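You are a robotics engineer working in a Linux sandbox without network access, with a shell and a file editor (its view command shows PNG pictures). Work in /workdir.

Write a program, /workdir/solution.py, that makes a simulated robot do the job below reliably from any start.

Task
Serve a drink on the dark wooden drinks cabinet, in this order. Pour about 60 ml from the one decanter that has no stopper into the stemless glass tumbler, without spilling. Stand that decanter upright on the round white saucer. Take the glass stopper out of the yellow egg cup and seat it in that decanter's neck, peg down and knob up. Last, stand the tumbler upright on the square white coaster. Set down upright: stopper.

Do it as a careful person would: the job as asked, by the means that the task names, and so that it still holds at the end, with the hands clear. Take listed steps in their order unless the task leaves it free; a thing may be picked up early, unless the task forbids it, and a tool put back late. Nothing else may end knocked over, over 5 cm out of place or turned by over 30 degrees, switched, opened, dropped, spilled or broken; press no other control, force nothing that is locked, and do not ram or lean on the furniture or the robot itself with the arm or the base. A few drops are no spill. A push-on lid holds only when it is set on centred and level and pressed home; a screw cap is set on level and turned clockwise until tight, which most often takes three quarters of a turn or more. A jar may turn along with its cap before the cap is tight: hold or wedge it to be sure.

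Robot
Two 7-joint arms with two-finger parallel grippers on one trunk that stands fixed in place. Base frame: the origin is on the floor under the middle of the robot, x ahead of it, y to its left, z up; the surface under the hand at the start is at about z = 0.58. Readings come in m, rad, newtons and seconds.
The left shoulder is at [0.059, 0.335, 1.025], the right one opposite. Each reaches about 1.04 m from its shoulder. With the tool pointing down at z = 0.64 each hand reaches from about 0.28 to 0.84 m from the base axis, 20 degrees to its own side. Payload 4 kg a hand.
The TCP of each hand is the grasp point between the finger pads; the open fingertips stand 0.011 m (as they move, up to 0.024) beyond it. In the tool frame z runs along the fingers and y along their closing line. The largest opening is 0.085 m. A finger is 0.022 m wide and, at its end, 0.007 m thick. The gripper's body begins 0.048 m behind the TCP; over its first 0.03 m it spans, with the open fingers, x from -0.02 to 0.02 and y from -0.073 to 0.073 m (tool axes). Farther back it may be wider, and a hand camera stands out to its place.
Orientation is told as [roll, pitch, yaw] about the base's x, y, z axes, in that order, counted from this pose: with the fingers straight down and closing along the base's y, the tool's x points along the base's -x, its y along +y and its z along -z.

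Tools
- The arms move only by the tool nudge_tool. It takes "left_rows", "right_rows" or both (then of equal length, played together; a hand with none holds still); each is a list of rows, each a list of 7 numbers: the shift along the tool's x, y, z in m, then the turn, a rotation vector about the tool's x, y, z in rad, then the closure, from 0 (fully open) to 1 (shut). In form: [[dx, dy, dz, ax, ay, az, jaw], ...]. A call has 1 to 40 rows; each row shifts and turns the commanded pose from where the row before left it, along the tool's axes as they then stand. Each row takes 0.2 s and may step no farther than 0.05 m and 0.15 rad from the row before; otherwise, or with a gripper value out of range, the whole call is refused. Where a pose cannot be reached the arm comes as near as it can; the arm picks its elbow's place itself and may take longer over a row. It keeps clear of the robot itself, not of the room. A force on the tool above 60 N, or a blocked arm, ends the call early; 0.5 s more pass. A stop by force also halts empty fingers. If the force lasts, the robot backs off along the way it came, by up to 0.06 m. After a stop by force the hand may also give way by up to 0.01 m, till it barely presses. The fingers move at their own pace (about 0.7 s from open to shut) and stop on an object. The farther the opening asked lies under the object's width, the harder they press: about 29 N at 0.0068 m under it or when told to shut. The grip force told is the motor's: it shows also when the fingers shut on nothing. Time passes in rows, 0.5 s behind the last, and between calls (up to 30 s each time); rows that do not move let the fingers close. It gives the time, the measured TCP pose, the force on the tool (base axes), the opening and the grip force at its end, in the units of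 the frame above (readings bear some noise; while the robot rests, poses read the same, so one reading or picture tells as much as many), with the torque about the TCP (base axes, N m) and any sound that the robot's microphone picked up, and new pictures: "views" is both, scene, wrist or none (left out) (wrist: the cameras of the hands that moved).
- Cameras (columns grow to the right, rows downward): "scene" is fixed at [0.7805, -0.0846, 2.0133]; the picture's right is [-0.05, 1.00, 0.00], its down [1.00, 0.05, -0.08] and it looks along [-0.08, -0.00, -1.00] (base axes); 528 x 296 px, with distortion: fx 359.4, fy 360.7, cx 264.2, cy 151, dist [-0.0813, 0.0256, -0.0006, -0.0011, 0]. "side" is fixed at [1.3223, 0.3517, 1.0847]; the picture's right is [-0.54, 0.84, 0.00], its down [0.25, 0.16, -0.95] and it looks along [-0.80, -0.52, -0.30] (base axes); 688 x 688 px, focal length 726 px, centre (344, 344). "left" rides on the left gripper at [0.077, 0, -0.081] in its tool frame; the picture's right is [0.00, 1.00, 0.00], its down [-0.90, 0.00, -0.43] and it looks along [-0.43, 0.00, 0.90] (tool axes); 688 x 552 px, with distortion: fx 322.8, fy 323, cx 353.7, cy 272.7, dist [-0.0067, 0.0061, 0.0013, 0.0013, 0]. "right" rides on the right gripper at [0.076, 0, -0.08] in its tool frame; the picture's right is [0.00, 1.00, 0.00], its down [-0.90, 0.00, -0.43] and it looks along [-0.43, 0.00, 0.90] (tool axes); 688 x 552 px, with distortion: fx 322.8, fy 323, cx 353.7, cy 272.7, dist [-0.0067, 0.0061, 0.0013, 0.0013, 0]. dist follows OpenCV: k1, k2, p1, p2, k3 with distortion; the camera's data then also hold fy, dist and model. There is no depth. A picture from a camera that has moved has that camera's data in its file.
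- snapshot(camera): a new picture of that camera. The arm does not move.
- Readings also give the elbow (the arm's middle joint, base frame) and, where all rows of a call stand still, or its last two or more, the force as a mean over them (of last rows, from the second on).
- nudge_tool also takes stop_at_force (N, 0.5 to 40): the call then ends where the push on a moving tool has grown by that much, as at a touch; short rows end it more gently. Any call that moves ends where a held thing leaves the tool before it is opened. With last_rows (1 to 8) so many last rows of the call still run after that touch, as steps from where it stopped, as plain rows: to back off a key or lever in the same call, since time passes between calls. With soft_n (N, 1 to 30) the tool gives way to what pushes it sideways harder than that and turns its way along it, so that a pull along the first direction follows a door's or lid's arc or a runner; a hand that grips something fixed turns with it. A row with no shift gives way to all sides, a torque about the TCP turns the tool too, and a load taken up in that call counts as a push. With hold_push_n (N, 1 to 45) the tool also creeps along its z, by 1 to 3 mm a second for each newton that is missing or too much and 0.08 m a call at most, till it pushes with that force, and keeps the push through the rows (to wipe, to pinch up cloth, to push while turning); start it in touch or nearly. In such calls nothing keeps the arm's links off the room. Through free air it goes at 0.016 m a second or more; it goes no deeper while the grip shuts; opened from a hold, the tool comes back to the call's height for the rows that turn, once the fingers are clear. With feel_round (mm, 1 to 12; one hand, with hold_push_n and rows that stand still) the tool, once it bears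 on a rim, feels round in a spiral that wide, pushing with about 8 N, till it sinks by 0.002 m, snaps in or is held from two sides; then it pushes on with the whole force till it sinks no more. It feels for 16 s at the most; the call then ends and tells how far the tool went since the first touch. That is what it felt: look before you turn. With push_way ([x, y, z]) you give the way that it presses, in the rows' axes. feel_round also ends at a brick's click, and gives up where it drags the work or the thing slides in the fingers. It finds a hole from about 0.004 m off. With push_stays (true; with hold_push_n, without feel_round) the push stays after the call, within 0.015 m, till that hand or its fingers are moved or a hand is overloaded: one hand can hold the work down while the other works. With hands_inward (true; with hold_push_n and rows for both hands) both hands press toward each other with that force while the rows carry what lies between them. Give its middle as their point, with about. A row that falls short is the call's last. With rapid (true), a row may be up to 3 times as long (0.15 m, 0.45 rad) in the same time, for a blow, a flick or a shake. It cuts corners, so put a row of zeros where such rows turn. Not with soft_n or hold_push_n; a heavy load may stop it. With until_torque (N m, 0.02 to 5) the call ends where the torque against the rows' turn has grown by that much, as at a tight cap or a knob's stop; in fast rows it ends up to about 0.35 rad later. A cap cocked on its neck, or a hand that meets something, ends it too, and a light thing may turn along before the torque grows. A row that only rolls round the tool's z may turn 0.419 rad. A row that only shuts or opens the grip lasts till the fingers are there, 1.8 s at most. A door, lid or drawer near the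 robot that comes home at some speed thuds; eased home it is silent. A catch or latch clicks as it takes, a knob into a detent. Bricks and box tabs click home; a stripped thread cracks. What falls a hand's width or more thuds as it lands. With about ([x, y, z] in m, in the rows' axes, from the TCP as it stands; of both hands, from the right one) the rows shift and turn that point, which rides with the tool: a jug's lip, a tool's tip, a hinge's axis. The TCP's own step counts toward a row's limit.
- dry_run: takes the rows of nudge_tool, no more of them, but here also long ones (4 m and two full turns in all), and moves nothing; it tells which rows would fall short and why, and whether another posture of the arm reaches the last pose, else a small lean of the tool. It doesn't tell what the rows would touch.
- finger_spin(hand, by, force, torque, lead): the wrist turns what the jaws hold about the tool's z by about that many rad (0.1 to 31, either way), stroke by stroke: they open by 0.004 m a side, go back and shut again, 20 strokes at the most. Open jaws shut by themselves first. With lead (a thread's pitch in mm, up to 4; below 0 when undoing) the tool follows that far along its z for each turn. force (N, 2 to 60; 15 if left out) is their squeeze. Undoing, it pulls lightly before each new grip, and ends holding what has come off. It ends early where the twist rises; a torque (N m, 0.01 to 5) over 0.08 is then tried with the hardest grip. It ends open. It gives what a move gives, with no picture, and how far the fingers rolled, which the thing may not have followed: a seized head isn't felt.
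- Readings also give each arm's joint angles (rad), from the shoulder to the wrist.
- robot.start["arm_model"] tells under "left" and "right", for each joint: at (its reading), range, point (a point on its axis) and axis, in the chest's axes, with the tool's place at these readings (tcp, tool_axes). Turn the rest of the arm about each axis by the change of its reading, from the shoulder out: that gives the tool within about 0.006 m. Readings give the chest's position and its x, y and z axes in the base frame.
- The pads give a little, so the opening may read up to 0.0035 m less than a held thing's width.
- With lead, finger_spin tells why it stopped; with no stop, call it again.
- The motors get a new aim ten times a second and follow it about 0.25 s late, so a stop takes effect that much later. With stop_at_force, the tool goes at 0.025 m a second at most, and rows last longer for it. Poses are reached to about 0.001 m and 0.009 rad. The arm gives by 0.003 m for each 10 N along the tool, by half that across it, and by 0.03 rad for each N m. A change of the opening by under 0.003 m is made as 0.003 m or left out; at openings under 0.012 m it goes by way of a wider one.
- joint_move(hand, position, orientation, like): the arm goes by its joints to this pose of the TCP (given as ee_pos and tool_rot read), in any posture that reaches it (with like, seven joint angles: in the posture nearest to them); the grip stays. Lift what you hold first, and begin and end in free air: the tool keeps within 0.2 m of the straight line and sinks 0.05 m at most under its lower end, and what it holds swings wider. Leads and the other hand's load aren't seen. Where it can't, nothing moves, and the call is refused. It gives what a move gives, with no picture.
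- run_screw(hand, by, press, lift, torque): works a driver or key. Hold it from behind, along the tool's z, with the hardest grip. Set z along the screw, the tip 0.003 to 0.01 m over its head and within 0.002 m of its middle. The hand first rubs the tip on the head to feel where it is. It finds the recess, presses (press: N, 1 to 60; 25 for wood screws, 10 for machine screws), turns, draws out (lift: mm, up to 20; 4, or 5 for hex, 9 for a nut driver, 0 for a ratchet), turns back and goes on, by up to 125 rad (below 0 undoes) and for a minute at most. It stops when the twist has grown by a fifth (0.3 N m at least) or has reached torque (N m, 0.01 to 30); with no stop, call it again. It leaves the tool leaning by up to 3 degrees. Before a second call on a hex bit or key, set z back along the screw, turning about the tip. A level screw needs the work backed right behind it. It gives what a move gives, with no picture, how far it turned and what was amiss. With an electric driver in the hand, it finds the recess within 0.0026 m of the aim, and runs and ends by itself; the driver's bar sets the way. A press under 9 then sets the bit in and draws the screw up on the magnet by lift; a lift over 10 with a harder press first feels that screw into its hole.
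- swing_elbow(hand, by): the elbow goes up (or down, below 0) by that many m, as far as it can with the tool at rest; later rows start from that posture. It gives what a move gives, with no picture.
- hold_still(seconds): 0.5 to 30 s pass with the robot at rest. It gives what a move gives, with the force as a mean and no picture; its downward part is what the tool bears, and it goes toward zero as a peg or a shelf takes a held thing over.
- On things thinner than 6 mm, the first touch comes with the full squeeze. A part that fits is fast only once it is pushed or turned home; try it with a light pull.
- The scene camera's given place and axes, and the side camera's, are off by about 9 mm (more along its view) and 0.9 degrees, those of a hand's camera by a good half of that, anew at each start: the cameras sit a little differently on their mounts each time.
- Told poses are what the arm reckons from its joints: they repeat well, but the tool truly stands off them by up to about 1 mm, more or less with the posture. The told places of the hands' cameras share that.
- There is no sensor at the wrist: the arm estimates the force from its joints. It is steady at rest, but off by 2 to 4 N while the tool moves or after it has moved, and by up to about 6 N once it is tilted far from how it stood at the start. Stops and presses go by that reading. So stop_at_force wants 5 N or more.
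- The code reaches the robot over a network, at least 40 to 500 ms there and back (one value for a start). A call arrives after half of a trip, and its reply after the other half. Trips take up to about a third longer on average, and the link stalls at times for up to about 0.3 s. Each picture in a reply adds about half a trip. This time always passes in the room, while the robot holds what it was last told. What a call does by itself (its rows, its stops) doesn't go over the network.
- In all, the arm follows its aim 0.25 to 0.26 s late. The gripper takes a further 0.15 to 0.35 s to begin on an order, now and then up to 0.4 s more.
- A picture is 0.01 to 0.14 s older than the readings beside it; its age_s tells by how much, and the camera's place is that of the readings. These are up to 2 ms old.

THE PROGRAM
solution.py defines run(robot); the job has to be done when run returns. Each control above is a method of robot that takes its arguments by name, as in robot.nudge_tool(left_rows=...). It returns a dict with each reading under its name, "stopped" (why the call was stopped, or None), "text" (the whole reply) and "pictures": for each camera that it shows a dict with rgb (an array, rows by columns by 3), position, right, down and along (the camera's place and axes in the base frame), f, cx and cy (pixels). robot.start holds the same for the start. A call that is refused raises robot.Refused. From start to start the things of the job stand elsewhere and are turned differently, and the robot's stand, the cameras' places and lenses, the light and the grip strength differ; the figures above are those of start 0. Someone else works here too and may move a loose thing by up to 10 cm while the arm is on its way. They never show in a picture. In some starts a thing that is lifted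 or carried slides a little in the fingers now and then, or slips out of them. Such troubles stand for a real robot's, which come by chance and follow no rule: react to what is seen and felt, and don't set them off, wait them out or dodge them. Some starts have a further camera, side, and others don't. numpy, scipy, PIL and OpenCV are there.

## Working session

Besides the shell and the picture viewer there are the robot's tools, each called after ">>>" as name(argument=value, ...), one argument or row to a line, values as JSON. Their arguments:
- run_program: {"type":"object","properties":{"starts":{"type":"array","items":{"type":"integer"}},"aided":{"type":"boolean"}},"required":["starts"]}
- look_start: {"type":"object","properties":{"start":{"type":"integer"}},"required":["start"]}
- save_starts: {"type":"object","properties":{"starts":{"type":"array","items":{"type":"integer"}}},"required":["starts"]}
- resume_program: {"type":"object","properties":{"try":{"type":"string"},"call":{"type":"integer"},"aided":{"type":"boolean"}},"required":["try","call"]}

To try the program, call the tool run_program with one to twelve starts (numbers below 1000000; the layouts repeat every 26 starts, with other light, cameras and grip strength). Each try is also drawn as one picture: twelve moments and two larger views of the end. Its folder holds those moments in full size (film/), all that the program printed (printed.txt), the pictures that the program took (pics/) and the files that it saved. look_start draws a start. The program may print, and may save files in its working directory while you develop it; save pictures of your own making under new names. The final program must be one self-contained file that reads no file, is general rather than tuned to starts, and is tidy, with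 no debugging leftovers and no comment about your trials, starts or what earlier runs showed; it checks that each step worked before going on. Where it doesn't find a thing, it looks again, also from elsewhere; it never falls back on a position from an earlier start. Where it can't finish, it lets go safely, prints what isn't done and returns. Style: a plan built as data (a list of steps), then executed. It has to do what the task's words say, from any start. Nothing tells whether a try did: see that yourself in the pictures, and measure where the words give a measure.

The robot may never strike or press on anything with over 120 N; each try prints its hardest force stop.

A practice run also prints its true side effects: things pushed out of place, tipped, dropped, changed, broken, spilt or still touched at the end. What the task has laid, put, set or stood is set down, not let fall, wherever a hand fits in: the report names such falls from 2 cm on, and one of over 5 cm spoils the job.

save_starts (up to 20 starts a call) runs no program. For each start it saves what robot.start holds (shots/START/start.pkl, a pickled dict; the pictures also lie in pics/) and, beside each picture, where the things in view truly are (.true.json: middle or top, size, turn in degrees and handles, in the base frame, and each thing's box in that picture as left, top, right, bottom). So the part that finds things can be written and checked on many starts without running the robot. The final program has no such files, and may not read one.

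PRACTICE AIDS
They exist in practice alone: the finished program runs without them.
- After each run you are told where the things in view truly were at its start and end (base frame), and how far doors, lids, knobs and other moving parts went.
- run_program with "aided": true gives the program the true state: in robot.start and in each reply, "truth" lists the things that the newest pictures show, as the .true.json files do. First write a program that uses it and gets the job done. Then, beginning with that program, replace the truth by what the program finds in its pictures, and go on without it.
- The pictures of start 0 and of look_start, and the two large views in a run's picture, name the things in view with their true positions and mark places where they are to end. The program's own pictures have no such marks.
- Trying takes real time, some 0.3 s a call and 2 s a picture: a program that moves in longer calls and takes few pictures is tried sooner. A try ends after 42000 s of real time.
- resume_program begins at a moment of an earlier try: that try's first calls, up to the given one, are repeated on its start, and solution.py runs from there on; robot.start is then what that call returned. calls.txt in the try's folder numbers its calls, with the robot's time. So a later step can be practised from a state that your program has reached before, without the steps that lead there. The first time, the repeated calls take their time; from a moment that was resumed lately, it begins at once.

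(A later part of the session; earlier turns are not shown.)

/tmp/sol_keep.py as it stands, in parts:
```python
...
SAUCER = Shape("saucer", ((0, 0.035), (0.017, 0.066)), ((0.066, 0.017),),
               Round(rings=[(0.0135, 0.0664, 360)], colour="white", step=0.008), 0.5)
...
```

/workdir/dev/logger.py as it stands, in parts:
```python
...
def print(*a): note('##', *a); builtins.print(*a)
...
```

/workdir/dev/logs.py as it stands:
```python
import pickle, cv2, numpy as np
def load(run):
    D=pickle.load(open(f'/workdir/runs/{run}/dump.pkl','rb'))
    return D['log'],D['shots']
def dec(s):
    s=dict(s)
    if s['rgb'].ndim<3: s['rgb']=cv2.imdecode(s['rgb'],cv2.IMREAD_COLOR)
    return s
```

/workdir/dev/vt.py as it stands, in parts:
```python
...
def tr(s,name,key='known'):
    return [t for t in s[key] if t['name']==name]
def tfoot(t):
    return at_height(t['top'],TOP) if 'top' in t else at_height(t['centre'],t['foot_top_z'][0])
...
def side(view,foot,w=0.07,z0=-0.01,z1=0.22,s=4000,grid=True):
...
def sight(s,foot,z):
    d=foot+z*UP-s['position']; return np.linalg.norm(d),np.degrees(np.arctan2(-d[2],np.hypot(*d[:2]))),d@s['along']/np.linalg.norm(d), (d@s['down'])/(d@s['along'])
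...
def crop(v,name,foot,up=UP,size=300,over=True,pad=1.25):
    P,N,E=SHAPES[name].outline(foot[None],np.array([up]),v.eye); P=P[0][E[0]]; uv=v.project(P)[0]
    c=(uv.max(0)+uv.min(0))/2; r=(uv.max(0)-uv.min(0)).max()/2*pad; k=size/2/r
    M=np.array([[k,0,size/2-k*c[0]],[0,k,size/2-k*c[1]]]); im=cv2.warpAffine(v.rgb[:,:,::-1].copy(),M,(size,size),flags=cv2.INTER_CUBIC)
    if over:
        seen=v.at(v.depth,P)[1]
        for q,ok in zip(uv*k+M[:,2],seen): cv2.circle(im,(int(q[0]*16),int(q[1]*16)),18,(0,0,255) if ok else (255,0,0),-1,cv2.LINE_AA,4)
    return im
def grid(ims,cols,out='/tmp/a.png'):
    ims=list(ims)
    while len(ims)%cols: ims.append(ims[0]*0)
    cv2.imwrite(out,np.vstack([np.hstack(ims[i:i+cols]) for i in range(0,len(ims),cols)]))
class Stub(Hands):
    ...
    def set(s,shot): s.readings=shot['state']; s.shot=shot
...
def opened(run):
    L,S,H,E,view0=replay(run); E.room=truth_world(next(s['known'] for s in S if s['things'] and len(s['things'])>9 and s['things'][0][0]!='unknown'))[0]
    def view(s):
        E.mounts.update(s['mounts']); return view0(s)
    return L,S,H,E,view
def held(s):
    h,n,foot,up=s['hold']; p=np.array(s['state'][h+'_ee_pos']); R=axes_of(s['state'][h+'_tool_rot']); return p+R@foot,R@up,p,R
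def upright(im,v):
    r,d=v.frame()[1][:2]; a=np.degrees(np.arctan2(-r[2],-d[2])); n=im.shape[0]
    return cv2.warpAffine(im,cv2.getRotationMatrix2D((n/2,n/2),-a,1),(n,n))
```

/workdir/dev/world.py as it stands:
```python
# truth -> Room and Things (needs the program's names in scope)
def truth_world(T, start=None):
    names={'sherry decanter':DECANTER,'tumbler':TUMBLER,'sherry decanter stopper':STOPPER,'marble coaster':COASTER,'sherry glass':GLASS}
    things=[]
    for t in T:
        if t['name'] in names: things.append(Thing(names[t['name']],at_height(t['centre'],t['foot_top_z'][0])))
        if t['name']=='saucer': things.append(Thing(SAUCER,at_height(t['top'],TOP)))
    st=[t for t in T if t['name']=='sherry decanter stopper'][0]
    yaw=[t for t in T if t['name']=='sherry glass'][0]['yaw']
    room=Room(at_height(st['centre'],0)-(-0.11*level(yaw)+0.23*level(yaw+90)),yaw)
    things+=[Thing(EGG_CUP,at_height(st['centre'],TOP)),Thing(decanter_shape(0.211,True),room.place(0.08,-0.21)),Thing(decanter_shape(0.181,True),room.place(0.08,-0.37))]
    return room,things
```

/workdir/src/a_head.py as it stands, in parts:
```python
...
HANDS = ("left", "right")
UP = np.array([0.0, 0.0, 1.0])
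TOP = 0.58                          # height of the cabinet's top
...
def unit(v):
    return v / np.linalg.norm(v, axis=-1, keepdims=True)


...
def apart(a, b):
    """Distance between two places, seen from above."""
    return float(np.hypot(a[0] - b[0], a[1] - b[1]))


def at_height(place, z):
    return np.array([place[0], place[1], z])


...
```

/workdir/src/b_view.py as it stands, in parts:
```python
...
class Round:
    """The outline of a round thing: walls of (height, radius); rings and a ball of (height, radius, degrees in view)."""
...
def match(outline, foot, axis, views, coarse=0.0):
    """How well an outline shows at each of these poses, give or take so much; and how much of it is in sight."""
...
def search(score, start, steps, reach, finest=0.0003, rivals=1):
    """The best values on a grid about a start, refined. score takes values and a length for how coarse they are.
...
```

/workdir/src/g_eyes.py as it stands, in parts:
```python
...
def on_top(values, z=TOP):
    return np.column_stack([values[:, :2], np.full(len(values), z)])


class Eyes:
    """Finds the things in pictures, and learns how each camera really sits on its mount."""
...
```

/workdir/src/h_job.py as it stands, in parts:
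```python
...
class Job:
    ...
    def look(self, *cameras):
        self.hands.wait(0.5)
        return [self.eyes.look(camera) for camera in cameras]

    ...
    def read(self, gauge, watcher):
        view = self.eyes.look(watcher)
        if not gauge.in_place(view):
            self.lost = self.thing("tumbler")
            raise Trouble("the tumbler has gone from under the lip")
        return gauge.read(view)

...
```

```bash
cd /workdir && for r in runs/018_*; do echo == $r; grep -v "^[0-9]* read" $r/notes.txt 2>/dev/null | grep -n -E "decanter|saucer" | cut -c1-170 | tail -22; done 2>/dev/null | head -150
```

```text
== runs/018_start57
== runs/018_start58
== runs/018_start60
== runs/018_start62
1:34 find_all 9 views; egg cup(-1.5 -0.9); saucer(-1.6 -0.0); coaster(-0.8 -0.3); decante(1.0 -2.1); stopper; stopper; stopper(-1.5 -0.9); tumbler(-2.3 1.0); stemmed; ste
2:45 confirm decanter lr fit 0.34 shift (0.5 -1.8) err (1.5 -3.8)
3:49 confirm decanter lr fit 0.34 shift (0.2 0.3) err (1.7 -3.5)
4:52 take right decanter dip 0 draw 90 cost 4.9 w 0.0328 f 31.6 decanter 0.00 tilt 0.0 true 0 err (0.5 -0.2 -0.5) w 0.0328
10:154 see_in_hand decanter 0.27 tilt 0.8 true 1 err (-0.4 0.4 1.0) w 0.0328
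11:154 confirm saucer lr fit 0.71 shift (1.1 -0.8) err (-0.6 -0.8)
12:158 see_in_hand decanter 0.27 tilt 0.5 true 0 err (-1.0 0.3 0.6) w 0.0328
13:158 confirm saucer lr fit 0.71 shift (0.0 -0.3) err (-0.6 -1.1)
15:165 confirm decanter lr fit 0.30 shift (2.1 4.7) err (1.5 1.5) tilt 2
16:171 confirm decanter lrlr fit 0.33 shift (-0.1 0.3) err (1.4 1.8) tilt 2
21:196 confirm decanter lr fit 0.34 shift (0.7 0.4) err (2.1 2.2) tilt 2
23:200 confirm decanter lr fit 0.35 shift (-0.4 -1.0) err (1.0 0.8) tilt 2
37:END decanter {'centre': [0.837, -0.255, 0.689], 'tilt': 2}
41:END saucer {'top': [0.837, -0.257, 0.585]}
== runs/018_start63
1:32 find_all 9 views; egg cup(-1.1 -1.2); saucer(0.3 0.3); coaster(-0.1 -0.2); decante(0.4 -0.8); stopper; stopper; stopper(-1.1 -1.2); tumbler(-0.2 -0.3); stemmed; stem
2:42 confirm decanter lr fit 0.30 shift (0.4 1.9) err (0.9 1.1)
3:46 confirm decanter lr fit 0.30 shift (-0.8 -0.3) err (0.1 0.8)
4:49 take right decanter dip 7 draw 90 cost 7.7 w 0.0337 f 40.8 decanter 0.00 tilt 0.2 true 0 err (0.1 0.8 -0.5) w 0.0337
9:134 see_in_hand decanter 0.36 tilt 0.5 true 1 err (0.6 -0.4 1.9) w 0.0328
10:134 confirm saucer lr fit 0.61 shift (1.1 0.0) err (1.4 0.3)
11:138 see_in_hand decanter 0.38 tilt 0.3 true 1 err (-0.4 0.4 1.1) w 0.0328
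12:138 confirm saucer lr fit 0.62 shift (-0.3 0.0) err (1.1 0.3)
14:145 confirm decanter lr fit 0.38 shift (2.0 -2.9) err (2.2 -2.5) tilt 1
16:151 confirm decanter lrlr fit 0.40 shift (0.6 -1.4) err (2.7 -3.9) tilt 1
21:179 confirm decanter lr fit 0.27 shift (3.5 -4.8) err (6.2 -8.7) tilt 1
23:183 confirm decanter lr fit 0.27 shift (2.1 -4.4) err (4.8 -8.3) tilt 1
38:END decanter {'centre': [0.695, -0.274, 0.688], 'tilt': 2}
42:END saucer {'top': [0.693, -0.272, 0.585]}
== runs/018_start64
3:39 confirm decanter l fit 0.34 shift (1.0 3.5) err (-1.4 1.7)
4:42 confirm decanter l fit 0.35 shift (0.3 0.6) err (-1.1 2.3)
5:45 take left decanter dip -0 draw 0 cost 3.0 w 0.0333 f 35.8 decanter 0.00 tilt 0.0 true 0 err (0.5 1.6 -0.5) w 0.0333
10:135 see_in_hand decanter 0.36 tilt 2.8 true 4 err (-1.6 -0.3 2.2) w 0.0329
11:135 confirm saucer lr fit 0.52 shift (0.7 -0.7) err (-1.2 -0.2)
12:139 see_in_hand decanter 0.37 tilt 0.3 true 2 err (-1.2 -0.4 1.4) w 0.0329
13:139 confirm saucer lr fit 0.57 shift (0.0 -0.2) err (-1.2 -0.4)
15:146 confirm decanter lr fit 0.34 shift (8.5 8.6) err (5.2 5.2) tilt 3
16:158 confirm decanter lrrl fit 0.33 shift (-0.8 -0.5) err (4.4 4.7) tilt 3
17:168 confirm decanter lr fit 0.30 shift (-0.7 0.5) err (3.7 5.2) tilt 3
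18:172 confirm decanter lr fit 0.32 shift (0.6 -0.3) err (4.3 4.8) tilt 3
19:175 take left decanter dip 7 draw 0 cost 0.4 w 0.0347 f 36.1 decanter 0.00 tilt 0.7 true 4 err (2.1 4.1 0.5) w 0.0347
20:184 see_in_hand decanter 0.26 tilt 1.9 true 1 err (0.4 -0.6 -0.2) w 0.0336
21:184 confirm saucer lr fit 0.71 shift (7.1 5.3) err (-0.1 0.9)
22:188 see_in_hand decanter 0.24 tilt 1.1 true 1 err (0.7 -0.7 0.4) w 0.0336
23:188 confirm saucer lr fit 0.70 shift (0.0 0.0) err (-0.1 0.9)
25:195 confirm decanter lr fit 0.30 shift (-3.5 -3.9) err (-1.6 -2.0) tilt 2
26:201 confirm decanter lrrl fit 0.34 shift (-0.1 0.4) err (-1.7 -1.6) tilt 2
31:226 confirm decanter lr fit 0.28 shift (-0.2 0.2) err (-1.9 -1.5) tilt 2
33:230 confirm decanter lr fit 0.29 shift (1.2 0.7) err (-0.5 -1.0) tilt 2
47:END decanter {'centre': [0.695, 0.345, 0.688], 'tilt': 1}
51:END saucer {'top': [0.696, 0.346, 0.585]}
== runs/018_start65
2:44 confirm decanter lr fit 0.31 shift (1.3 -0.2) err (2.0 -1.7)
3:48 confirm decanter lr fit 0.30 shift (-0.4 0.4) err (1.6 -1.3)
4:51 take right decanter dip -0 draw 60 cost 3.4 w 0.0333 f 25.9 decanter 0.00 tilt 0.0 true 0 err (1.6 -1.1 -0.5) w 0.0333
9:154 see_in_hand decanter 0.25 tilt 3.4 true 1 err (0.2 -1.1 3.1) w 0.0326
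10:154 confirm saucer lr fit 0.59 shift (-0.3 -0.8) err (0.4 -2.0)
11:158 see_in_hand decanter 0.30 tilt 0.6 true 2 err (-0.2 -1.3 3.3) w 0.0326
12:158 confirm saucer lr fit 0.60 shift (0.0 0.3) err (0.4 -1.8)
14:165 confirm decanter lr fit 0.27 shift (10.8 -9.0) err (7.1 -7.7) tilt 4
15:171 confirm decanter lrlr fit 0.25 shift (-0.2 1.5) err (6.9 -6.2) tilt 4
16:180 confirm decanter lr fit 0.24 shift (-0.2 -0.5) err (6.7 -6.8) tilt 4
17:184 confirm decanter lr fit 0.24 shift (0.2 0.8) err (6.9 -5.9) tilt 4
18:187 take right decanter dip 7 draw 0 cost 0.5 w 0.0337 f 25.9 decanter 0.00 tilt 0.4 true 5 err (7.2 -5.2 -0.5) w 0.0337
19:195 see_in_hand decanter 0.25 tilt 1.9 true 4 err (-0.8 -0.8 3.4) w 0.0333
20:195 confirm saucer lr fit 0.62 shift (-1.6 -3.7) err (-0.2 -1.5)
21:199 see_in_hand decanter 0.28 tilt 0.4 true 2 err (0.2 -0.5 1.5) w 0.0333
22:199 confirm saucer lr fit 0.63 shift (0.0 0.3) err (-0.2 -1.2)
24:206 confirm decanter lr fit 0.29 shift (5.5 -2.5) err (4.3 -3.8) tilt 2
25:212 confirm decanter lrlr fit 0.33 shift (-0.1 -0.2) err (4.2 -4.0) tilt 2
30:237 confirm decanter lr fit 0.38 shift (-1.6 -2.0) err (2.5 -6.0) tilt 2
32:241 confirm decanter lr fit 0.35 shift (-1.2 -1.6) err (3.0 -5.6) tilt 2
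47:END decanter {'centre': [0.767, -0.227, 0.688], 'tilt': 4}
51:END saucer {'top': [0.763, -0.226, 0.585]}
== runs/018_start66
1:30 find_all 9 views; egg cup(0.4 -0.9); saucer(0.5 -0.3); coaster(0.2 -0.5); decante(0.6 -3.0); stopper; stopper; stopper(0.4 -0.9); tumbler(0.3 -2.9); stemmed; stemmed
9:75 confirm decanter lr fit 0.34 shift (1.9 3.6) err (2.5 0.5)
10:79 confirm decanter lr fit 0.33 shift (-1.7 -0.5) err (0.8 0.1)
11:82 take left decanter dip 0 draw 0 cost 2.4 w 0.0332 f 41.3 decanter 0.00 tilt 0.0 true 0 err (0.8 0.1 -0.5) w 0.0332
16:164 see_in_hand decanter 0.26 tilt 5.8 true 4 err (-0.4 -0.2 1.8) w 0.0328
17:164 confirm saucer lr fit 0.72 shift (0.5 0.7) err (1.0 0.4)
18:168 see_in_hand decanter 0.33 tilt 1.5 true 1 err (-0.8 -0.8 1.9) w 0.0328
19:168 confirm saucer lr fit 0.75 shift (-0.3 0.3) err (0.7 0.7)
21:175 confirm decanter lr fit 0.33 shift (-6.1 -2.4) err (-3.4 -0.7) tilt 2
22:181 confirm decanter lrrl fit 0.35 shift (0.3 -0.9) err (-3.1 -1.6) tilt 2
27:205 confirm decanter lr fit 0.33 shift (2.3 2.3) err (-0.9 0.6) tilt 2
29:209 confirm decanter lr fit 0.34 shift (2.6 2.4) err (-0.5 0.8) tilt 2
55:END decanter {'centre': [0.624, 0.316, 0.689], 'tilt': 2}
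59:END saucer {'top': [0.626, 0.317, 0.585]}
== runs/018_start67
== runs/018_start68
2:41 confirm decanter lr fit 0.36 shift (5.6 0.6) err (1.9 2.0)
3:45 confirm decanter lr fit 0.36 shift (-1.8 -0.7) err (0.1 1.3)
4:48 take right decanter dip -0 draw 90 cost 4.9 w 0.0333 f 40.0 decanter 0.00 tilt 0.0 true 0 err (0.3 0.6 -0.5) w 0.0333
9:128 see_in_hand decanter 0.26 tilt 1.3 true 1 err (1.0 0.0 -0.9) w 0.0327
10:128 confirm saucer lr fit 0.66 shift (1.3 3.6) err (-0.1 4.1)
11:132 see_in_hand decanter 0.27 tilt 0.4 true 0 err (0.0 0.2 -1.1) w 0.0327
12:132 confirm saucer lr fit 0.68 shift (-0.2 -0.6) err (-0.2 3.5)
14:139 confirm decanter lr fit 0.29 shift (-0.7 -18.4) err (0.1 -9.9) tilt 5
15:150 confirm decanter lrlr fit 0.28 shift (-0.8 2.6) err (-0.7 -7.2) tilt 5
17:157 confirm decanter r fit 0.25 shift (1.8 -2.1) err (1.0 -9.3) tilt 5
18:160 confirm decanter r fit 0.26 shift (-1.6 -1.0) err (-0.6 -10.3) tilt 5
19:163 take right decanter dip 7 draw 0 cost 0.4 w 0.0339 f 40.8 decanter 0.00 tilt 0.9 true 5 err (2.3 -9.4 -0.5) w 0.0339
20:173 see_in_hand decanter 0.25 tilt 3.6 true 3 err (0.2 -0.0 1.2) w 0.0333
21:173 confirm saucer lr fit 0.66 shift (-10.9 -5.5) err (-2.1 2.1)
22:177 see_in_hand decanter 0.23 tilt 0.3 true 0 err (-0.5 1.2 1.9) w 0.0333
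23:177 confirm saucer lr fit 0.64 shift (0.0 0.0) err (-2.1 2.1)
25:184 confirm decanter lr fit 0.33 shift (4.6 -8.6) err (2.4 -5.5) tilt 1
26:191 confirm decanter lrlr fit 0.34 shift (-1.1 3.3) err (1.4 -2.3) tilt 1
31:217 confirm decanter lr fit 0.30 shift (-0.7 -0.9) err (0.7 -3.1) tilt 1
33:221 confirm decanter lr fit 0.33 shift (-2.9 2.4) err (-1.5 0.1) tilt 1
47:END decanter {'centre': [0.656, -0.372, 0.689], 'tilt': 1}
51:END saucer {'top': [0.656, -0.371, 0.585]}
== runs/018_start69
1:30 find_all 9 views; egg cup(-1.7 1.1); saucer(-0.2 1.9); coaster(0.1 1.3); decante(-0.6 1.4); stopper; stopper; stopper(-1.7 1.1); tumbler(-0.8 1.2); stemmed; stemmed;
2:41 confirm decanter lr fit 0.32 shift (1.1 1.0) err (0.4 2.4)
3:45 confirm decanter lr fit 0.36 shift (-0.2 -0.3) err (0.2 2.1)
4:48 take right decanter dip 0 draw 90 cost 3.4 w 0.0333 f 33.4 decanter 0.00 tilt 0.0 true 0 err (0.4 0.5 -0.5) w 0.0333
9:139 see_in_hand decanter 0.25 tilt 4.4 true 4 err (-0.9 1.9 0.7) w 0.0327
10:139 confirm saucer lr fit 0.66 shift (0.6 0.5) err (0.4 2.4)
11:143 see_in_hand decanter 0.28 tilt 0.3 true 0 err (-2.1 2.2 2.8) w 0.0327
12:143 confirm saucer lr fit 0.64 shift (0.0 0.0) err (0.4 2.4)
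14:150 confirm decanter lr fit 0.31 shift (-3.0 -6.8) err (-1.5 -3.3) tilt 2
16:158 confirm decanter lrlr fit 0.34 shift (-0.1 0.2) err (-1.6 -3.1) tilt 2
21:186 confirm decanter lr fit 0.31 shift (0.8 -2.2) err (-0.8 -5.4) tilt 2
23:190 confirm decanter lr fit 0.31 shift (0.7 -1.9) err (-0.9 -5.1) tilt 2
39:END decanter {'centre': [0.754, -0.276, 0.689], 'tilt': 2}
43:END saucer {'top': [0.754, -0.274, 0.585]}
== runs/018_start70
```

```bash
cd /workdir && cat dev/base.py | head -60; cat > /tmp/hv.py <<'EOF'
exec(open('/workdir/dev/vt.py').read())
ims=[]
for run in sys.argv[1:]:
    L,S,H,E,view=opened(run)
    ss=[s for s in S if s['hold'] and s['hold'][1]=='decanter' and 'put' in s['tag'] and s['camera']!=s['hold'][0]]
    s=ss[1]; v=view(s); foot,up,p,R=held(s)
    sa=tfoot(tr(s,'saucer')[0])
    print(run,s['camera'],np.round(sight(s,sa,0.02),2),tr(s,'sherry decanter'))
    ims.append(side(v,sa,w=0.08,z0=-0.05,z1=0.16,s=2500,grid=False))
grid(ims,4)
EOF
python3 /tmp/hv.py 018_start62 018_start63 018_start64 018_start65 018_start66 018_start68 018_start69 014_start26
```

```text
import pickle, time
import cv2
import numpy as np
from scipy.spatial.transform import Rotation as Rot

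R0 = np.diag([-1.0, 1.0, -1.0])
def rot_of(rpy): return Rot.from_euler("xyz", rpy).as_matrix() @ R0
def rpy_of(R):
    import warnings
    with warnings.catch_warnings():
        warnings.simplefilter("ignore")
        return Rot.from_matrix(R @ R0).as_euler("xyz")
def turn(v): return Rot.from_rotvec(v).as_matrix()
def rotvec(R): return Rot.from_matrix(R).as_rotvec()
def unit(v): v = np.asarray(v, float); return v / np.linalg.norm(v)
def facing(heading, dip, roll=0.0):
    """tool z toward heading, dipped; camera on top for roll 0"""
    h, d = np.radians(heading), np.radians(dip)
    z = np.array([np.cos(h)*np.cos(d), np.sin(h)*np.cos(d), -np.sin(d)])
    x = np.array([np.cos(h)*np.sin(d), np.sin(h)*np.sin(d), np.cos(d)])
    return np.column_stack([x, np.cross(z, x), z]) @ turn([0, 0, np.radians(roll)])
CAM_P = np.array([0.0765, 0, -0.081]); CAM_A = unit([-0.43, 0, 0.903])
def view_pose(target, heading, dip, dist, roll=0):
    """tool pose whose camera looks at target along heading/dip"""
    Rc = facing(heading, dip, roll)
    R = Rc @ turn([0, np.arctan2(0.43, 0.903), 0])
    c = np.asarray(target) - Rc[:, 2] * dist
    return c - R @ CAM_P, R

class Dev:
    def __init__(s, robot):
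        s.r = robot; s.last = robot.start; s.jaw = {"left": 0.0, "right": 0.0}; s.log = []; s.shots = []
    def pose(s, h): return np.array(s.last[h + "_ee_pos"]), rot_of(s.last[h + "_tool_rot"])
    def note(s, r, tag=""):
        s.last = {**s.last, **r}
        s.log.append((tag, {k: v for k, v in r.items() if k != "pictures"}))
        for c, p in (r.get("pictures") or {}).items():
            s.shots.append(dict(p, cam=c, tag=tag, truth=r.get("truth"), state={k: v for k, v in s.last.items() if k.startswith(("left", "right", "t")) and k not in ("text", "truth")}))
        if r.get("stopped"): print("STOPPED", tag, r["stopped"])
        return r
    def rows(s, h, way, step=0.04, ang=0.12, start=None):
        p, R = start or s.pose(h); out = []
        for p1, R1 in way:
            rv = rotvec(R.T @ R1); d = np.asarray(p1) - p
            n = int(max(1, np.ceil(np.linalg.norm(d) / step), np.ceil(np.linalg.norm(rv) / ang)))
            for i in range(n):
                out.append([*(R.T @ d / n), *(rv / n), s.jaw[h]]); R = R @ turn(rv / n)
            p = np.asarray(p1, float)
        return [[float(x) for x in r] for r in out]
    def go(s, h, way, step=0.04, ang=0.12, tag="", **kw):
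        rows = s.rows(h, way, step, ang)
        for i in range(0, len(rows), 40):
            r = s.note(s.r.nudge_tool(**{h + "_rows": rows[i:i + 40]}, **kw), tag)
            if r["stopped"]: break
        p, R = s.pose(h)
        print(f"go {tag} {h} t={r['t']} err {np.round((p-way[-1][0])*1000,1)} mm {np.round(np.degrees(rotvec(way[-1][1].T@R)),2)} q {s.last[h+'_joint angles']} el {s.last[h+'_elbow']} F {s.last[h+'_ft_force']} T {s.last[h+'_wrist_torque']} w {s.last[h+'_gripper_width']} g {s.last[h+'_grip_force']}")
        return r
    def grip(s, h, j):
        s.jaw[h] = j
        r = s.note(s.r.nudge_tool(**{h + "_rows": [[0, 0, 0, 0, 0, 0, j]]}), "grip")
018_start62 left [ 0.42 36.29  0.99 -0.  ] [{'name': 'sherry decanter', 'centre': [0.838, -0.258, 0.722], 'size': [0.104, 0.101, 0.201], 'yaw': -179.0, 'tilt': 0, 'foot_top_z': [0.621, 0.824]}]
018_start63 left [ 0.44 57.5   1.    0.  ] [{'name': 'sherry decanter', 'centre': [0.694, -0.273, 0.721], 'size': [0.104, 0.101, 0.201], 'yaw': 151.0, 'tilt': 1, 'foot_top_z': [0.619, 0.823]}]
018_start64 right [ 0.54 56.57  1.   -0.  ] [{'name': 'sherry decanter', 'centre': [0.69, 0.343, 0.722], 'size': [0.104, 0.101, 0.201], 'yaw': -100.0, 'tilt': 2, 'foot_top_z': [0.619, 0.824]}]
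018_start65 left [ 0.43 47.17  0.99  0.  ] [{'name': 'sherry decanter', 'centre': [0.764, -0.222, 0.72], 'size': [0.104, 0.101, 0.201], 'yaw': -6.0, 'tilt': 2, 'foot_top_z': [0.617, 0.823]}]
018_start66 right [ 0.35 48.68  0.99  0.15] [{'name': 'sherry decanter', 'centre': [0.627, 0.318, 0.722], 'size': [0.104, 0.101, 0.201], 'yaw': 164.0, 'tilt': 1, 'foot_top_z': [0.62, 0.825]}]
018_start68 left [ 5.200e-01  3.461e+01  9.900e-01 -1.000e-02] [{'name': 'sherry decanter', 'centre': [0.664, -0.363, 0.724], 'size': [0.104, 0.101, 0.201], 'yaw': 178.0, 'tilt': 0, 'foot_top_z': [0.623, 0.825]}]
018_start69 left [ 0.42 36.15  0.99 -0.  ] [{'name': 'sherry decanter', 'centre': [0.757, -0.273, 0.723], 'size': [0.104, 0.101, 0.201], 'yaw': -10.0, 'tilt': 0, 'foot_top_z': [0.622, 0.824]}]
014_start26 left [ 0.42 36.33  0.99 -0.  ] [{'name': 'sherry decanter', 'centre': [0.773, -0.26, 0.717], 'size': [0.104, 0.101, 0.201], 'yaw': -163.0, 'tilt': 1, 'foot_top_z': [0.615, 0.819]}]
```

View /tmp/a.png

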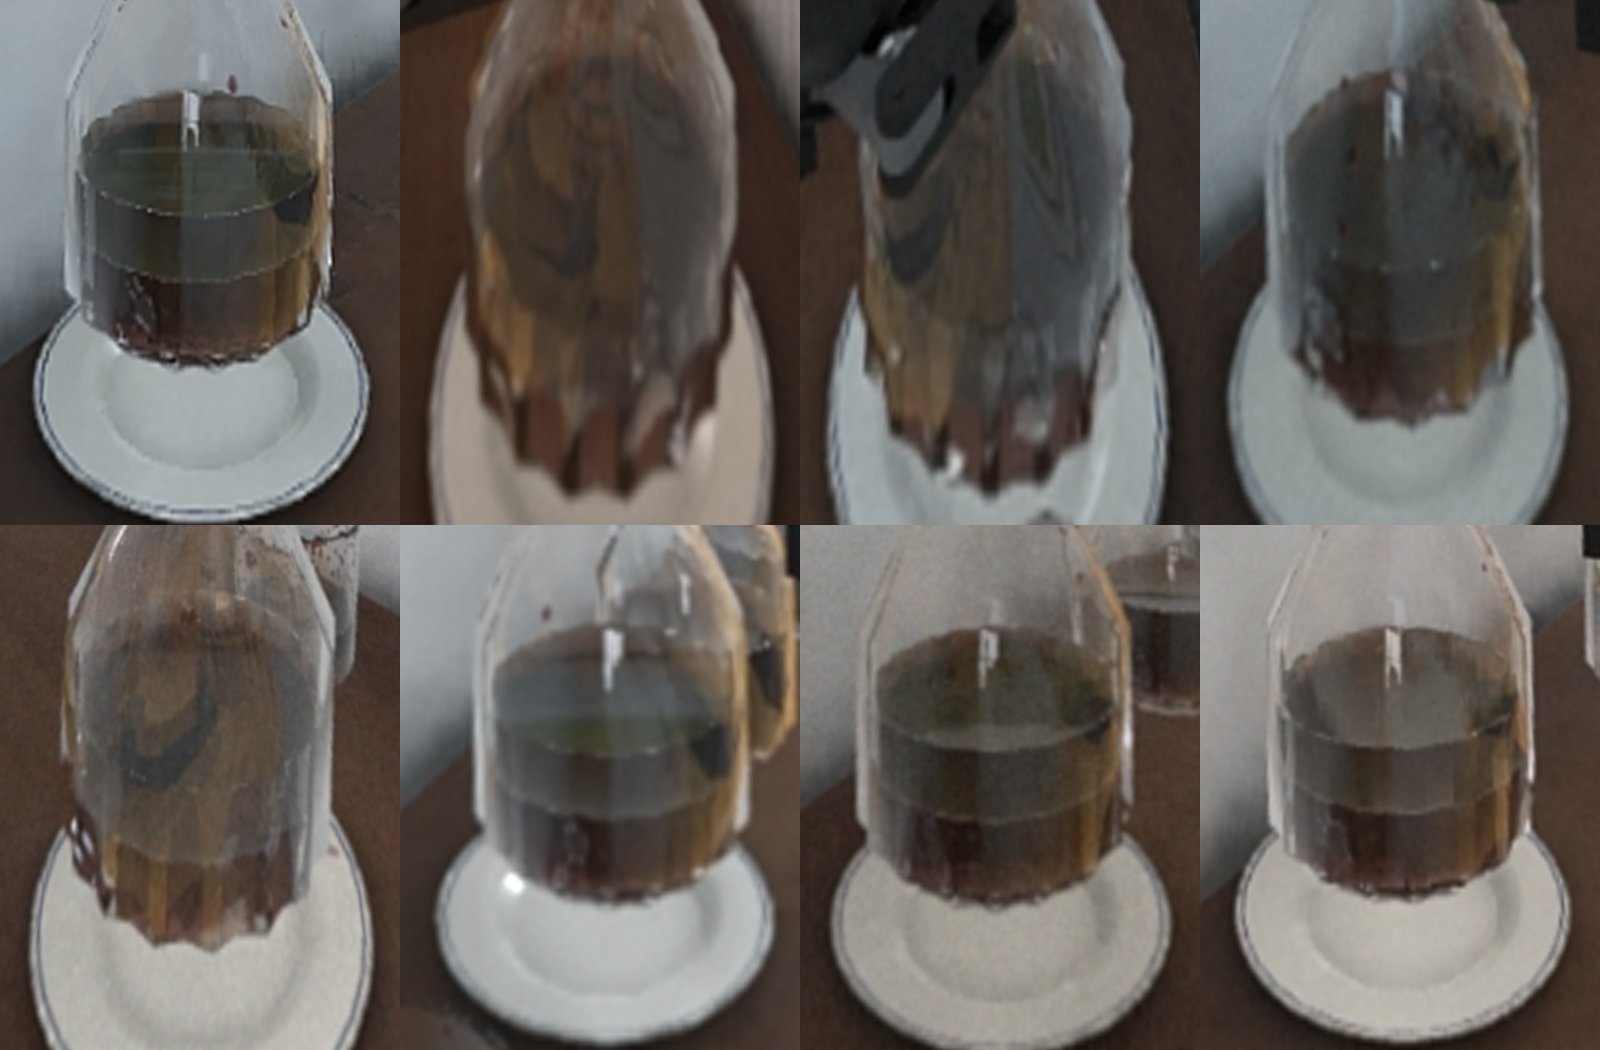

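```bash
cd /workdir && cat > /tmp/bs.py <<'EOF'
exec(open('/workdir/dev/vt.py').read())
import os
out=[]
for run in sys.argv[1:]:
    L,S,H,E,view=opened(run)
    groups=[]
    for s in S:
        if s['hold'] or 'put' not in s['tag'] or s['camera'] not in HANDS: continue
        d=tr(s,'sherry decanter')[0]; sa=tfoot(tr(s,'saucer')[0])
        if apart(d['centre'],sa)>0.03: continue
        st=tr(s,'sherry decanter stopper')[0]
        if apart(st['centre'],sa)<0.05: continue
        if groups and s['call']-groups[-1][-1]['call']<14: groups[-1].append(s)
        else: groups.append([s])
    for g in groups:
        nxt=next(s for s in S if s['call']>g[-1]['call'])
        things=dict(nxt['things'])
        out.append(dict(run=run,shots=g,neck=things['decanter'],saucer=things['saucer'],start=L[0][3]))
        print(run,[s['call'] for s in g],tr(g[-1],'sherry decanter')[0]['tilt'],np.round((things['decanter']-things['saucer'])*1000,1))
pickle.dump(out,open('/tmp/bs.pkl','wb'))
EOF
python3 /tmp/bs.py 018_start62 018_start63 018_start64 018_start65 018_start66 018_start68 018_start69 014_start26 014_start29 014_start30 014_start33 014_start35 014_start48
cat > /tmp/bs2.py <<'EOF'
exec(open('/workdir/dev/vt.py').read())
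G=pickle.load(open('/tmp/bs.pkl','rb')); ims=[]
for g in G:
    H=Stub(g['start']); E=Eyes(H)
    for s in g['shots']:
        E.mounts.update(s['mounts']); H.set(s); v=E.look(s['camera'])
        seen=match(SAUCER.outline,g['saucer'][None],UP,[v])[1][0]
        if seen>0.6:
            im=upright(crop(v,'saucer',g['saucer'],size=230,over=False),v); cv2.putText(im,'%s %.2f %.0f'%(g['run'][-2:],*sight(s,g['saucer'],0)[:2]),(3,14),0,0.5,(0,0,255)); ims.append(im)
print(len(ims)); grid(ims[:35],7)
EOF
python3 /tmp/bs2.py
```

```text
018_start62 [164, 165, 168, 171] 2 [2. 5. 8.]
018_start63 [144, 145, 148, 151] 1 [ 2.6 -4.3  8. ]
018_start64 [145, 146, 150, 158] 3 [7.7 8.1 8. ]
018_start64 [194, 195, 198, 201] 2 [-3.6 -3.5  8. ]
018_start65 [164, 165, 168, 171] 4 [10.6 -7.5  8. ]
018_start65 [205, 206, 209, 212] 2 [ 5.4 -2.8  8. ]
018_start66 [174, 175, 178, 181] 2 [-5.8 -3.3  8. ]
018_start68 [138, 139, 143, 150] 5 [ -1.5 -15.8   8. ]
018_start68 [183, 184, 188, 191] 1 [ 3.5 -5.4  8. ]
018_start69 [149, 150, 155, 158] 2 [-3.  -6.6  8. ]
014_start26 [286, 287, 292, 295] 1 [3.7 1.3 8. ]
014_start29 [174, 175, 178, 181] 2 [1.3 5.2 8. ]
014_start30 [154, 155, 159, 162] 3 [ 0.5 -8.4  8. ]
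014_start33 [228, 229, 232, 235] 1 [ 3.7 -1.7  8. ]
014_start35 [157, 158, 161, 164] 1 [2.3 0.  8. ]
014_start48 [188, 189, 194, 198] 1 [-0.3 -4.7  8. ]
64
```

View /tmp/a.png

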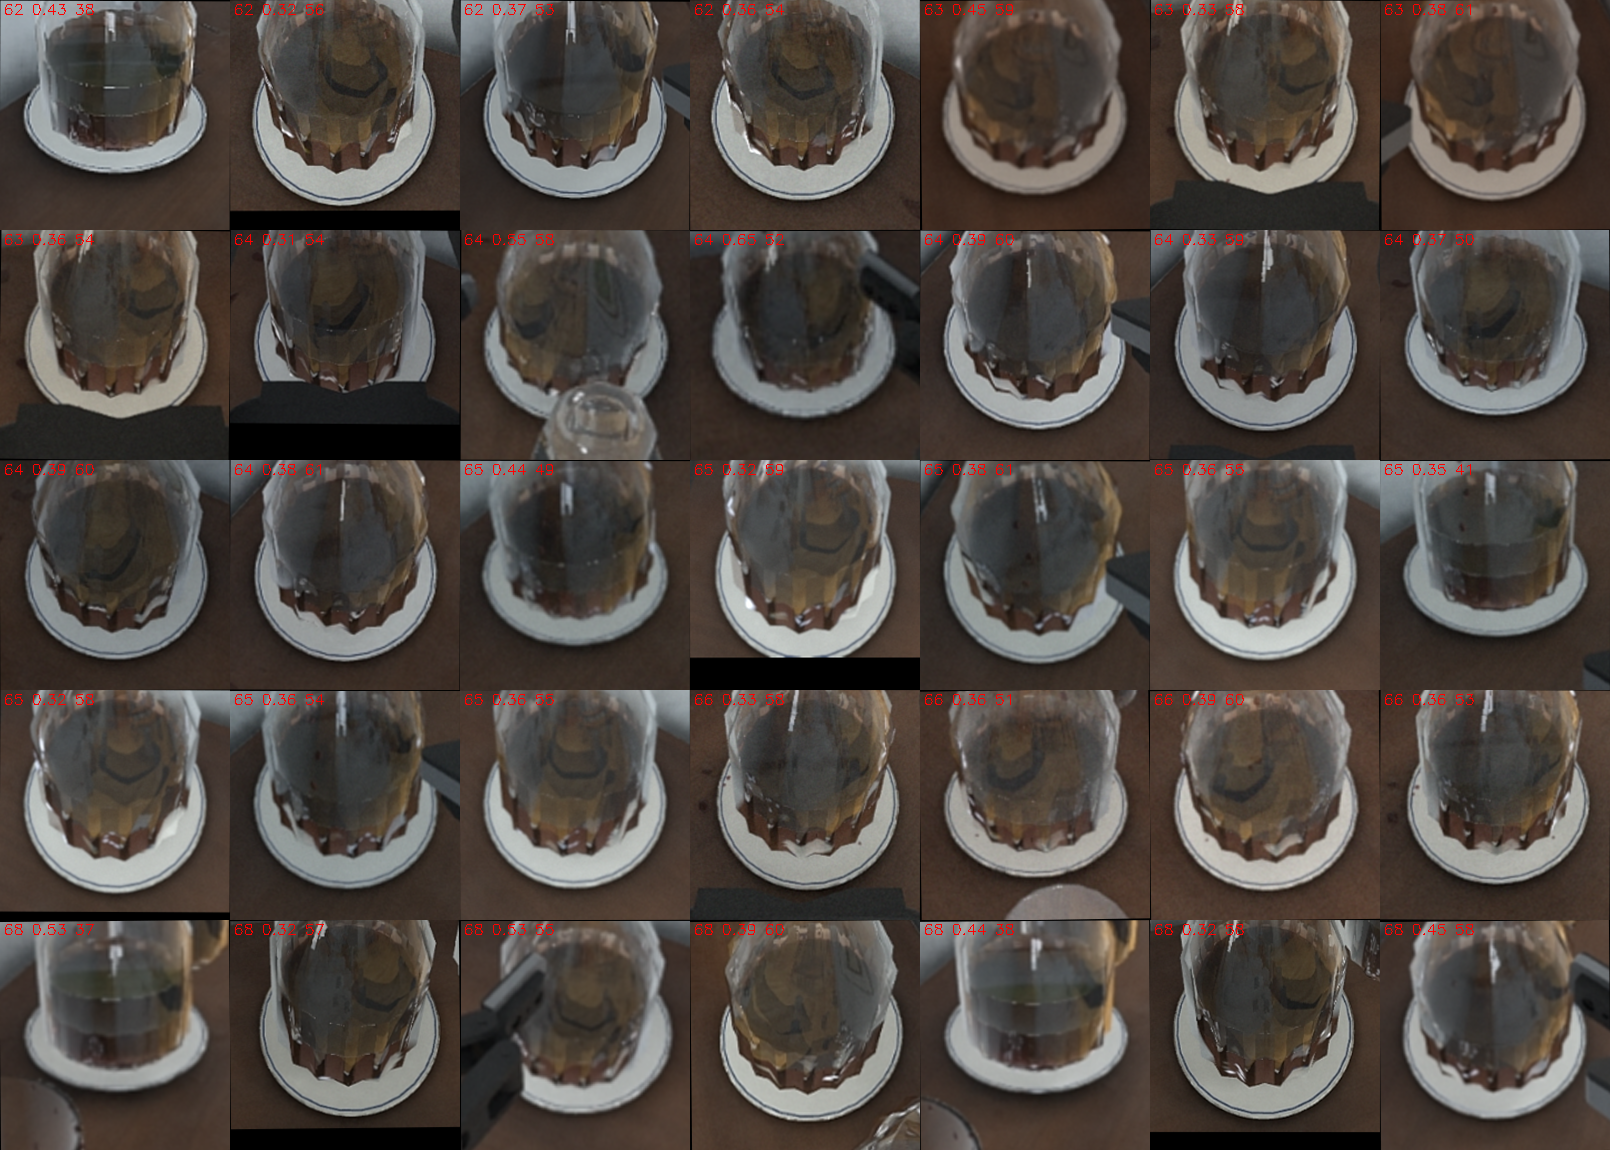

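```bash
cd /workdir && cat > /tmp/bs3.py <<'EOF'
exec(open('/workdir/dev/vt.py').read())
G=pickle.load(open('/tmp/bs.pkl','rb')); V=[]
for gi,g in enumerate(G):
    H=Stub(g['start']); E=Eyes(H)
    for s in g['shots']:
        E.mounts.update(s['mounts']); H.set(s); v=E.look(s['camera']); v.mounts=dict(E.mounts)
        V.append((gi,g,s,v))
def fit(outline,views,about,reach=0.008,finest=0.0002,minc=0.0):
    sc=lambda vals,coarse: match(outline,on_top(vals,about[2]),UP,views,max(coarse,minc))[0]
    f,b=search(sc,about[:2],(0.003,0.003),round(reach/0.003),finest); return f,at_height(b,about[2])
RIM=Round(rings=[(0.0135,0.0664,200)],colour='white',step=0.004)
R=[]
for gi,g,s,v in V:
    if match(RIM,g['saucer'][None],UP,[v])[1][0]<0.85: continue
    R.append((gi,g,s,v,fit(RIM,[v],g['saucer'])))
print(len(R))
for name,o,minc in [('r%.4f z%.3f arc%d c%.3f %s'%(r,z,arc,minc,col),Round(rings=[(z,r,arc)],colour=col,step=0.002),minc) for r,z in ((0.049,0.006),) for arc in (120,160,) for minc in (0,0.004,0.008) for col in ('dark',)]+[
   ('walls',Round([((0.008,0.051),(0.02,0.051))],rings=[(0.006,0.049,170)],colour='dark',step=0.002),0.004)]:
    E_=[]
    for gi,g,s,v,(fs,sa) in R:
        d=-(g['neck']-g['saucer'])*[1,1,0]/2.07
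        up=unit(g['neck']+0.2*UP-(g['saucer']+0.008*UP+d))
        sc=lambda vals,coarse: match(o,on_top(vals,TOP+0.008),up,[v],max(coarse,minc))[0]
        f,b=search(sc,sa[:2],(0.003,0.003),4,0.0002)
        e=at_height(b,0)-at_height(sa,0)-d; a=unit((v.eye-sa)*[1,1,0]); l=np.cross(UP,a)
        E_.append((gi,sight(s,sa,0)[1],f,1000*e@a,1000*e@l))
    E_=np.array(E_); md=lambda x:1.48*np.median(np.abs(x-np.median(x)))
    print(name,'fit %.2f along mean %.1f sd %.1f mad %.1f | lateral mean %.1f sd %.1f mad %.1f'%(E_[:,2].mean(),E_[:,3].mean(),E_[:,3].std(),md(E_[:,3]),E_[:,4].mean(),E_[:,4].std(),md(E_[:,4])), 'slope',np.round(np.polyfit(E_[:,1]-50,E_[:,3],1),2))
print(np.round(E_,1))
EOF
python3 /tmp/bs3.py
```

```text
54
r0.0490 z0.006 arc120 c0.000 dark fit 0.20 along mean -1.0 sd 1.9 mad 1.7 | lateral mean 0.2 sd 2.1 mad 1.3 slope [ 0.16 -1.44]
r0.0490 z0.006 arc120 c0.004 dark fit 0.24 along mean -1.1 sd 2.0 mad 1.8 | lateral mean 0.3 sd 2.2 mad 1.5 slope [ 0.18 -1.6 ]
r0.0490 z0.006 arc120 c0.008 dark fit 0.26 along mean -1.5 sd 2.3 mad 2.3 | lateral mean 0.4 sd 2.1 mad 1.7 slope [ 0.24 -2.15]
r0.0490 z0.006 arc160 c0.000 dark fit 0.18 along mean -0.9 sd 1.9 mad 2.0 | lateral mean 0.2 sd 2.2 mad 1.6 slope [ 0.16 -1.34]
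r0.0490 z0.006 arc160 c0.004 dark fit 0.22 along mean -1.0 sd 2.0 mad 2.0 | lateral mean 0.3 sd 2.2 mad 1.7 slope [ 0.18 -1.48]
r0.0490 z0.006 arc160 c0.008 dark fit 0.25 along mean -1.4 sd 2.4 mad 2.1 | lateral mean 0.4 sd 2.1 mad 1.8 slope [ 0.26 -2.09]
walls fit 0.20 along mean -0.9 sd 2.0 mad 2.2 | lateral mean 0.4 sd 1.9 mad 1.8 slope [ 0.18 -1.43]
[[ 0.  38.4  0.2 -2.2  0.2]
 [ 0.  55.9  0.2  0.3 -3.7]
 [ 0.  53.3  0.2  2.4 -0.1]
 [ 0.  53.9  0.2 -0.2  0.6]
 [ 1.  58.7  0.2  1.1  1.6]
 [ 2.  57.7  0.2 -3.3  0.1]
 [ 2.  52.   0.2 -4.1 -1.9]
 [ 2.  60.3  0.2  2.4 -4.1]
 [ 3.  58.6  0.2  0.7  1.9]
 [ 3.  49.9  0.2 -1.6 -0.5]
 [ 3.  60.3  0.2  2.  -0.9]
 [ 3.  61.   0.2 -1.3  4.6]
 [ 4.  48.8  0.2 -3.5 -1.3]
 [ 4.  55.2  0.2 -1.6  2. ]
 [ 5.  40.6  0.2 -3.1 -0.2]
 [ 5.  57.8  0.2 -1.5  1.1]
 [ 5.  54.   0.2  0.4 -2.1]
 [ 5.  54.3  0.2 -1.2  0.6]
 [ 6.  57.5  0.2  1.7  2.3]
 [ 6.  50.6  0.2  0.7 -0.1]
 [ 6.  60.1  0.3  2.9 -0.3]
 [ 6.  53.2  0.2  0.1  1.1]
 [ 7.  36.6  0.2 -4.  -0.2]
 [ 7.  55.9  0.2 -2.6  4.7]
 [ 7.  59.9  0.2  3.7  2.3]
 [ 8.  37.6  0.2 -3.8  0.1]
 [ 8.  57.3  0.2 -0.8  1.7]
 [ 8.  58.1  0.2 -0.6 -0.5]
 [ 8.  47.1  0.2 -2.7 -0.3]
 [ 9.  38.5  0.2 -3.8  0.9]
 [ 9.  54.   0.2  0.5  1.6]
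 [ 9.  53.9  0.2 -0.8 -0.1]
 [10.  38.3  0.2 -2.7  0.1]
 [10.  57.8  0.3 -0.1 -1. ]
 [10.  54.1  0.2 -1.1 -1.6]
 [11.  48.7  0.2 -1.4  2.9]
 [11.  59.2  0.1 -3.4 -3.1]
 [11.  53.8  0.1 -0.1 -1.2]
 [12.  58.5  0.2 -2.3  5.4]
 [12.  38.5  0.2 -2.3  0.7]
 [12.  60.1  0.2  3.1  1.7]
 [12.  54.7  0.2 -2.   4. ]
 [13.  38.5  0.2 -5.1  0.1]
 [13.  59.6  0.2 -0.7 -1.2]
 [13.  46.6  0.1 -3.2 -1.2]
 [13.  54.1  0.2 -1.6  0.1]
 [14.  50.3  0.2 -1.6  1.8]
 [14.  60.2  0.2  1.   0.5]
 [14.  46.2  0.2 -2.1 -0.4]
 [14.  54.1  0.2 -0.7 -3. ]
 [15.  58.2  0.2  0.7  0.8]
 [15.  48.8  0.2 -0.5  1.8]
 [15.  58.   0.3 -1.1  0.9]
 [15.  53.7  0.2 -0.1  1.9]]
```

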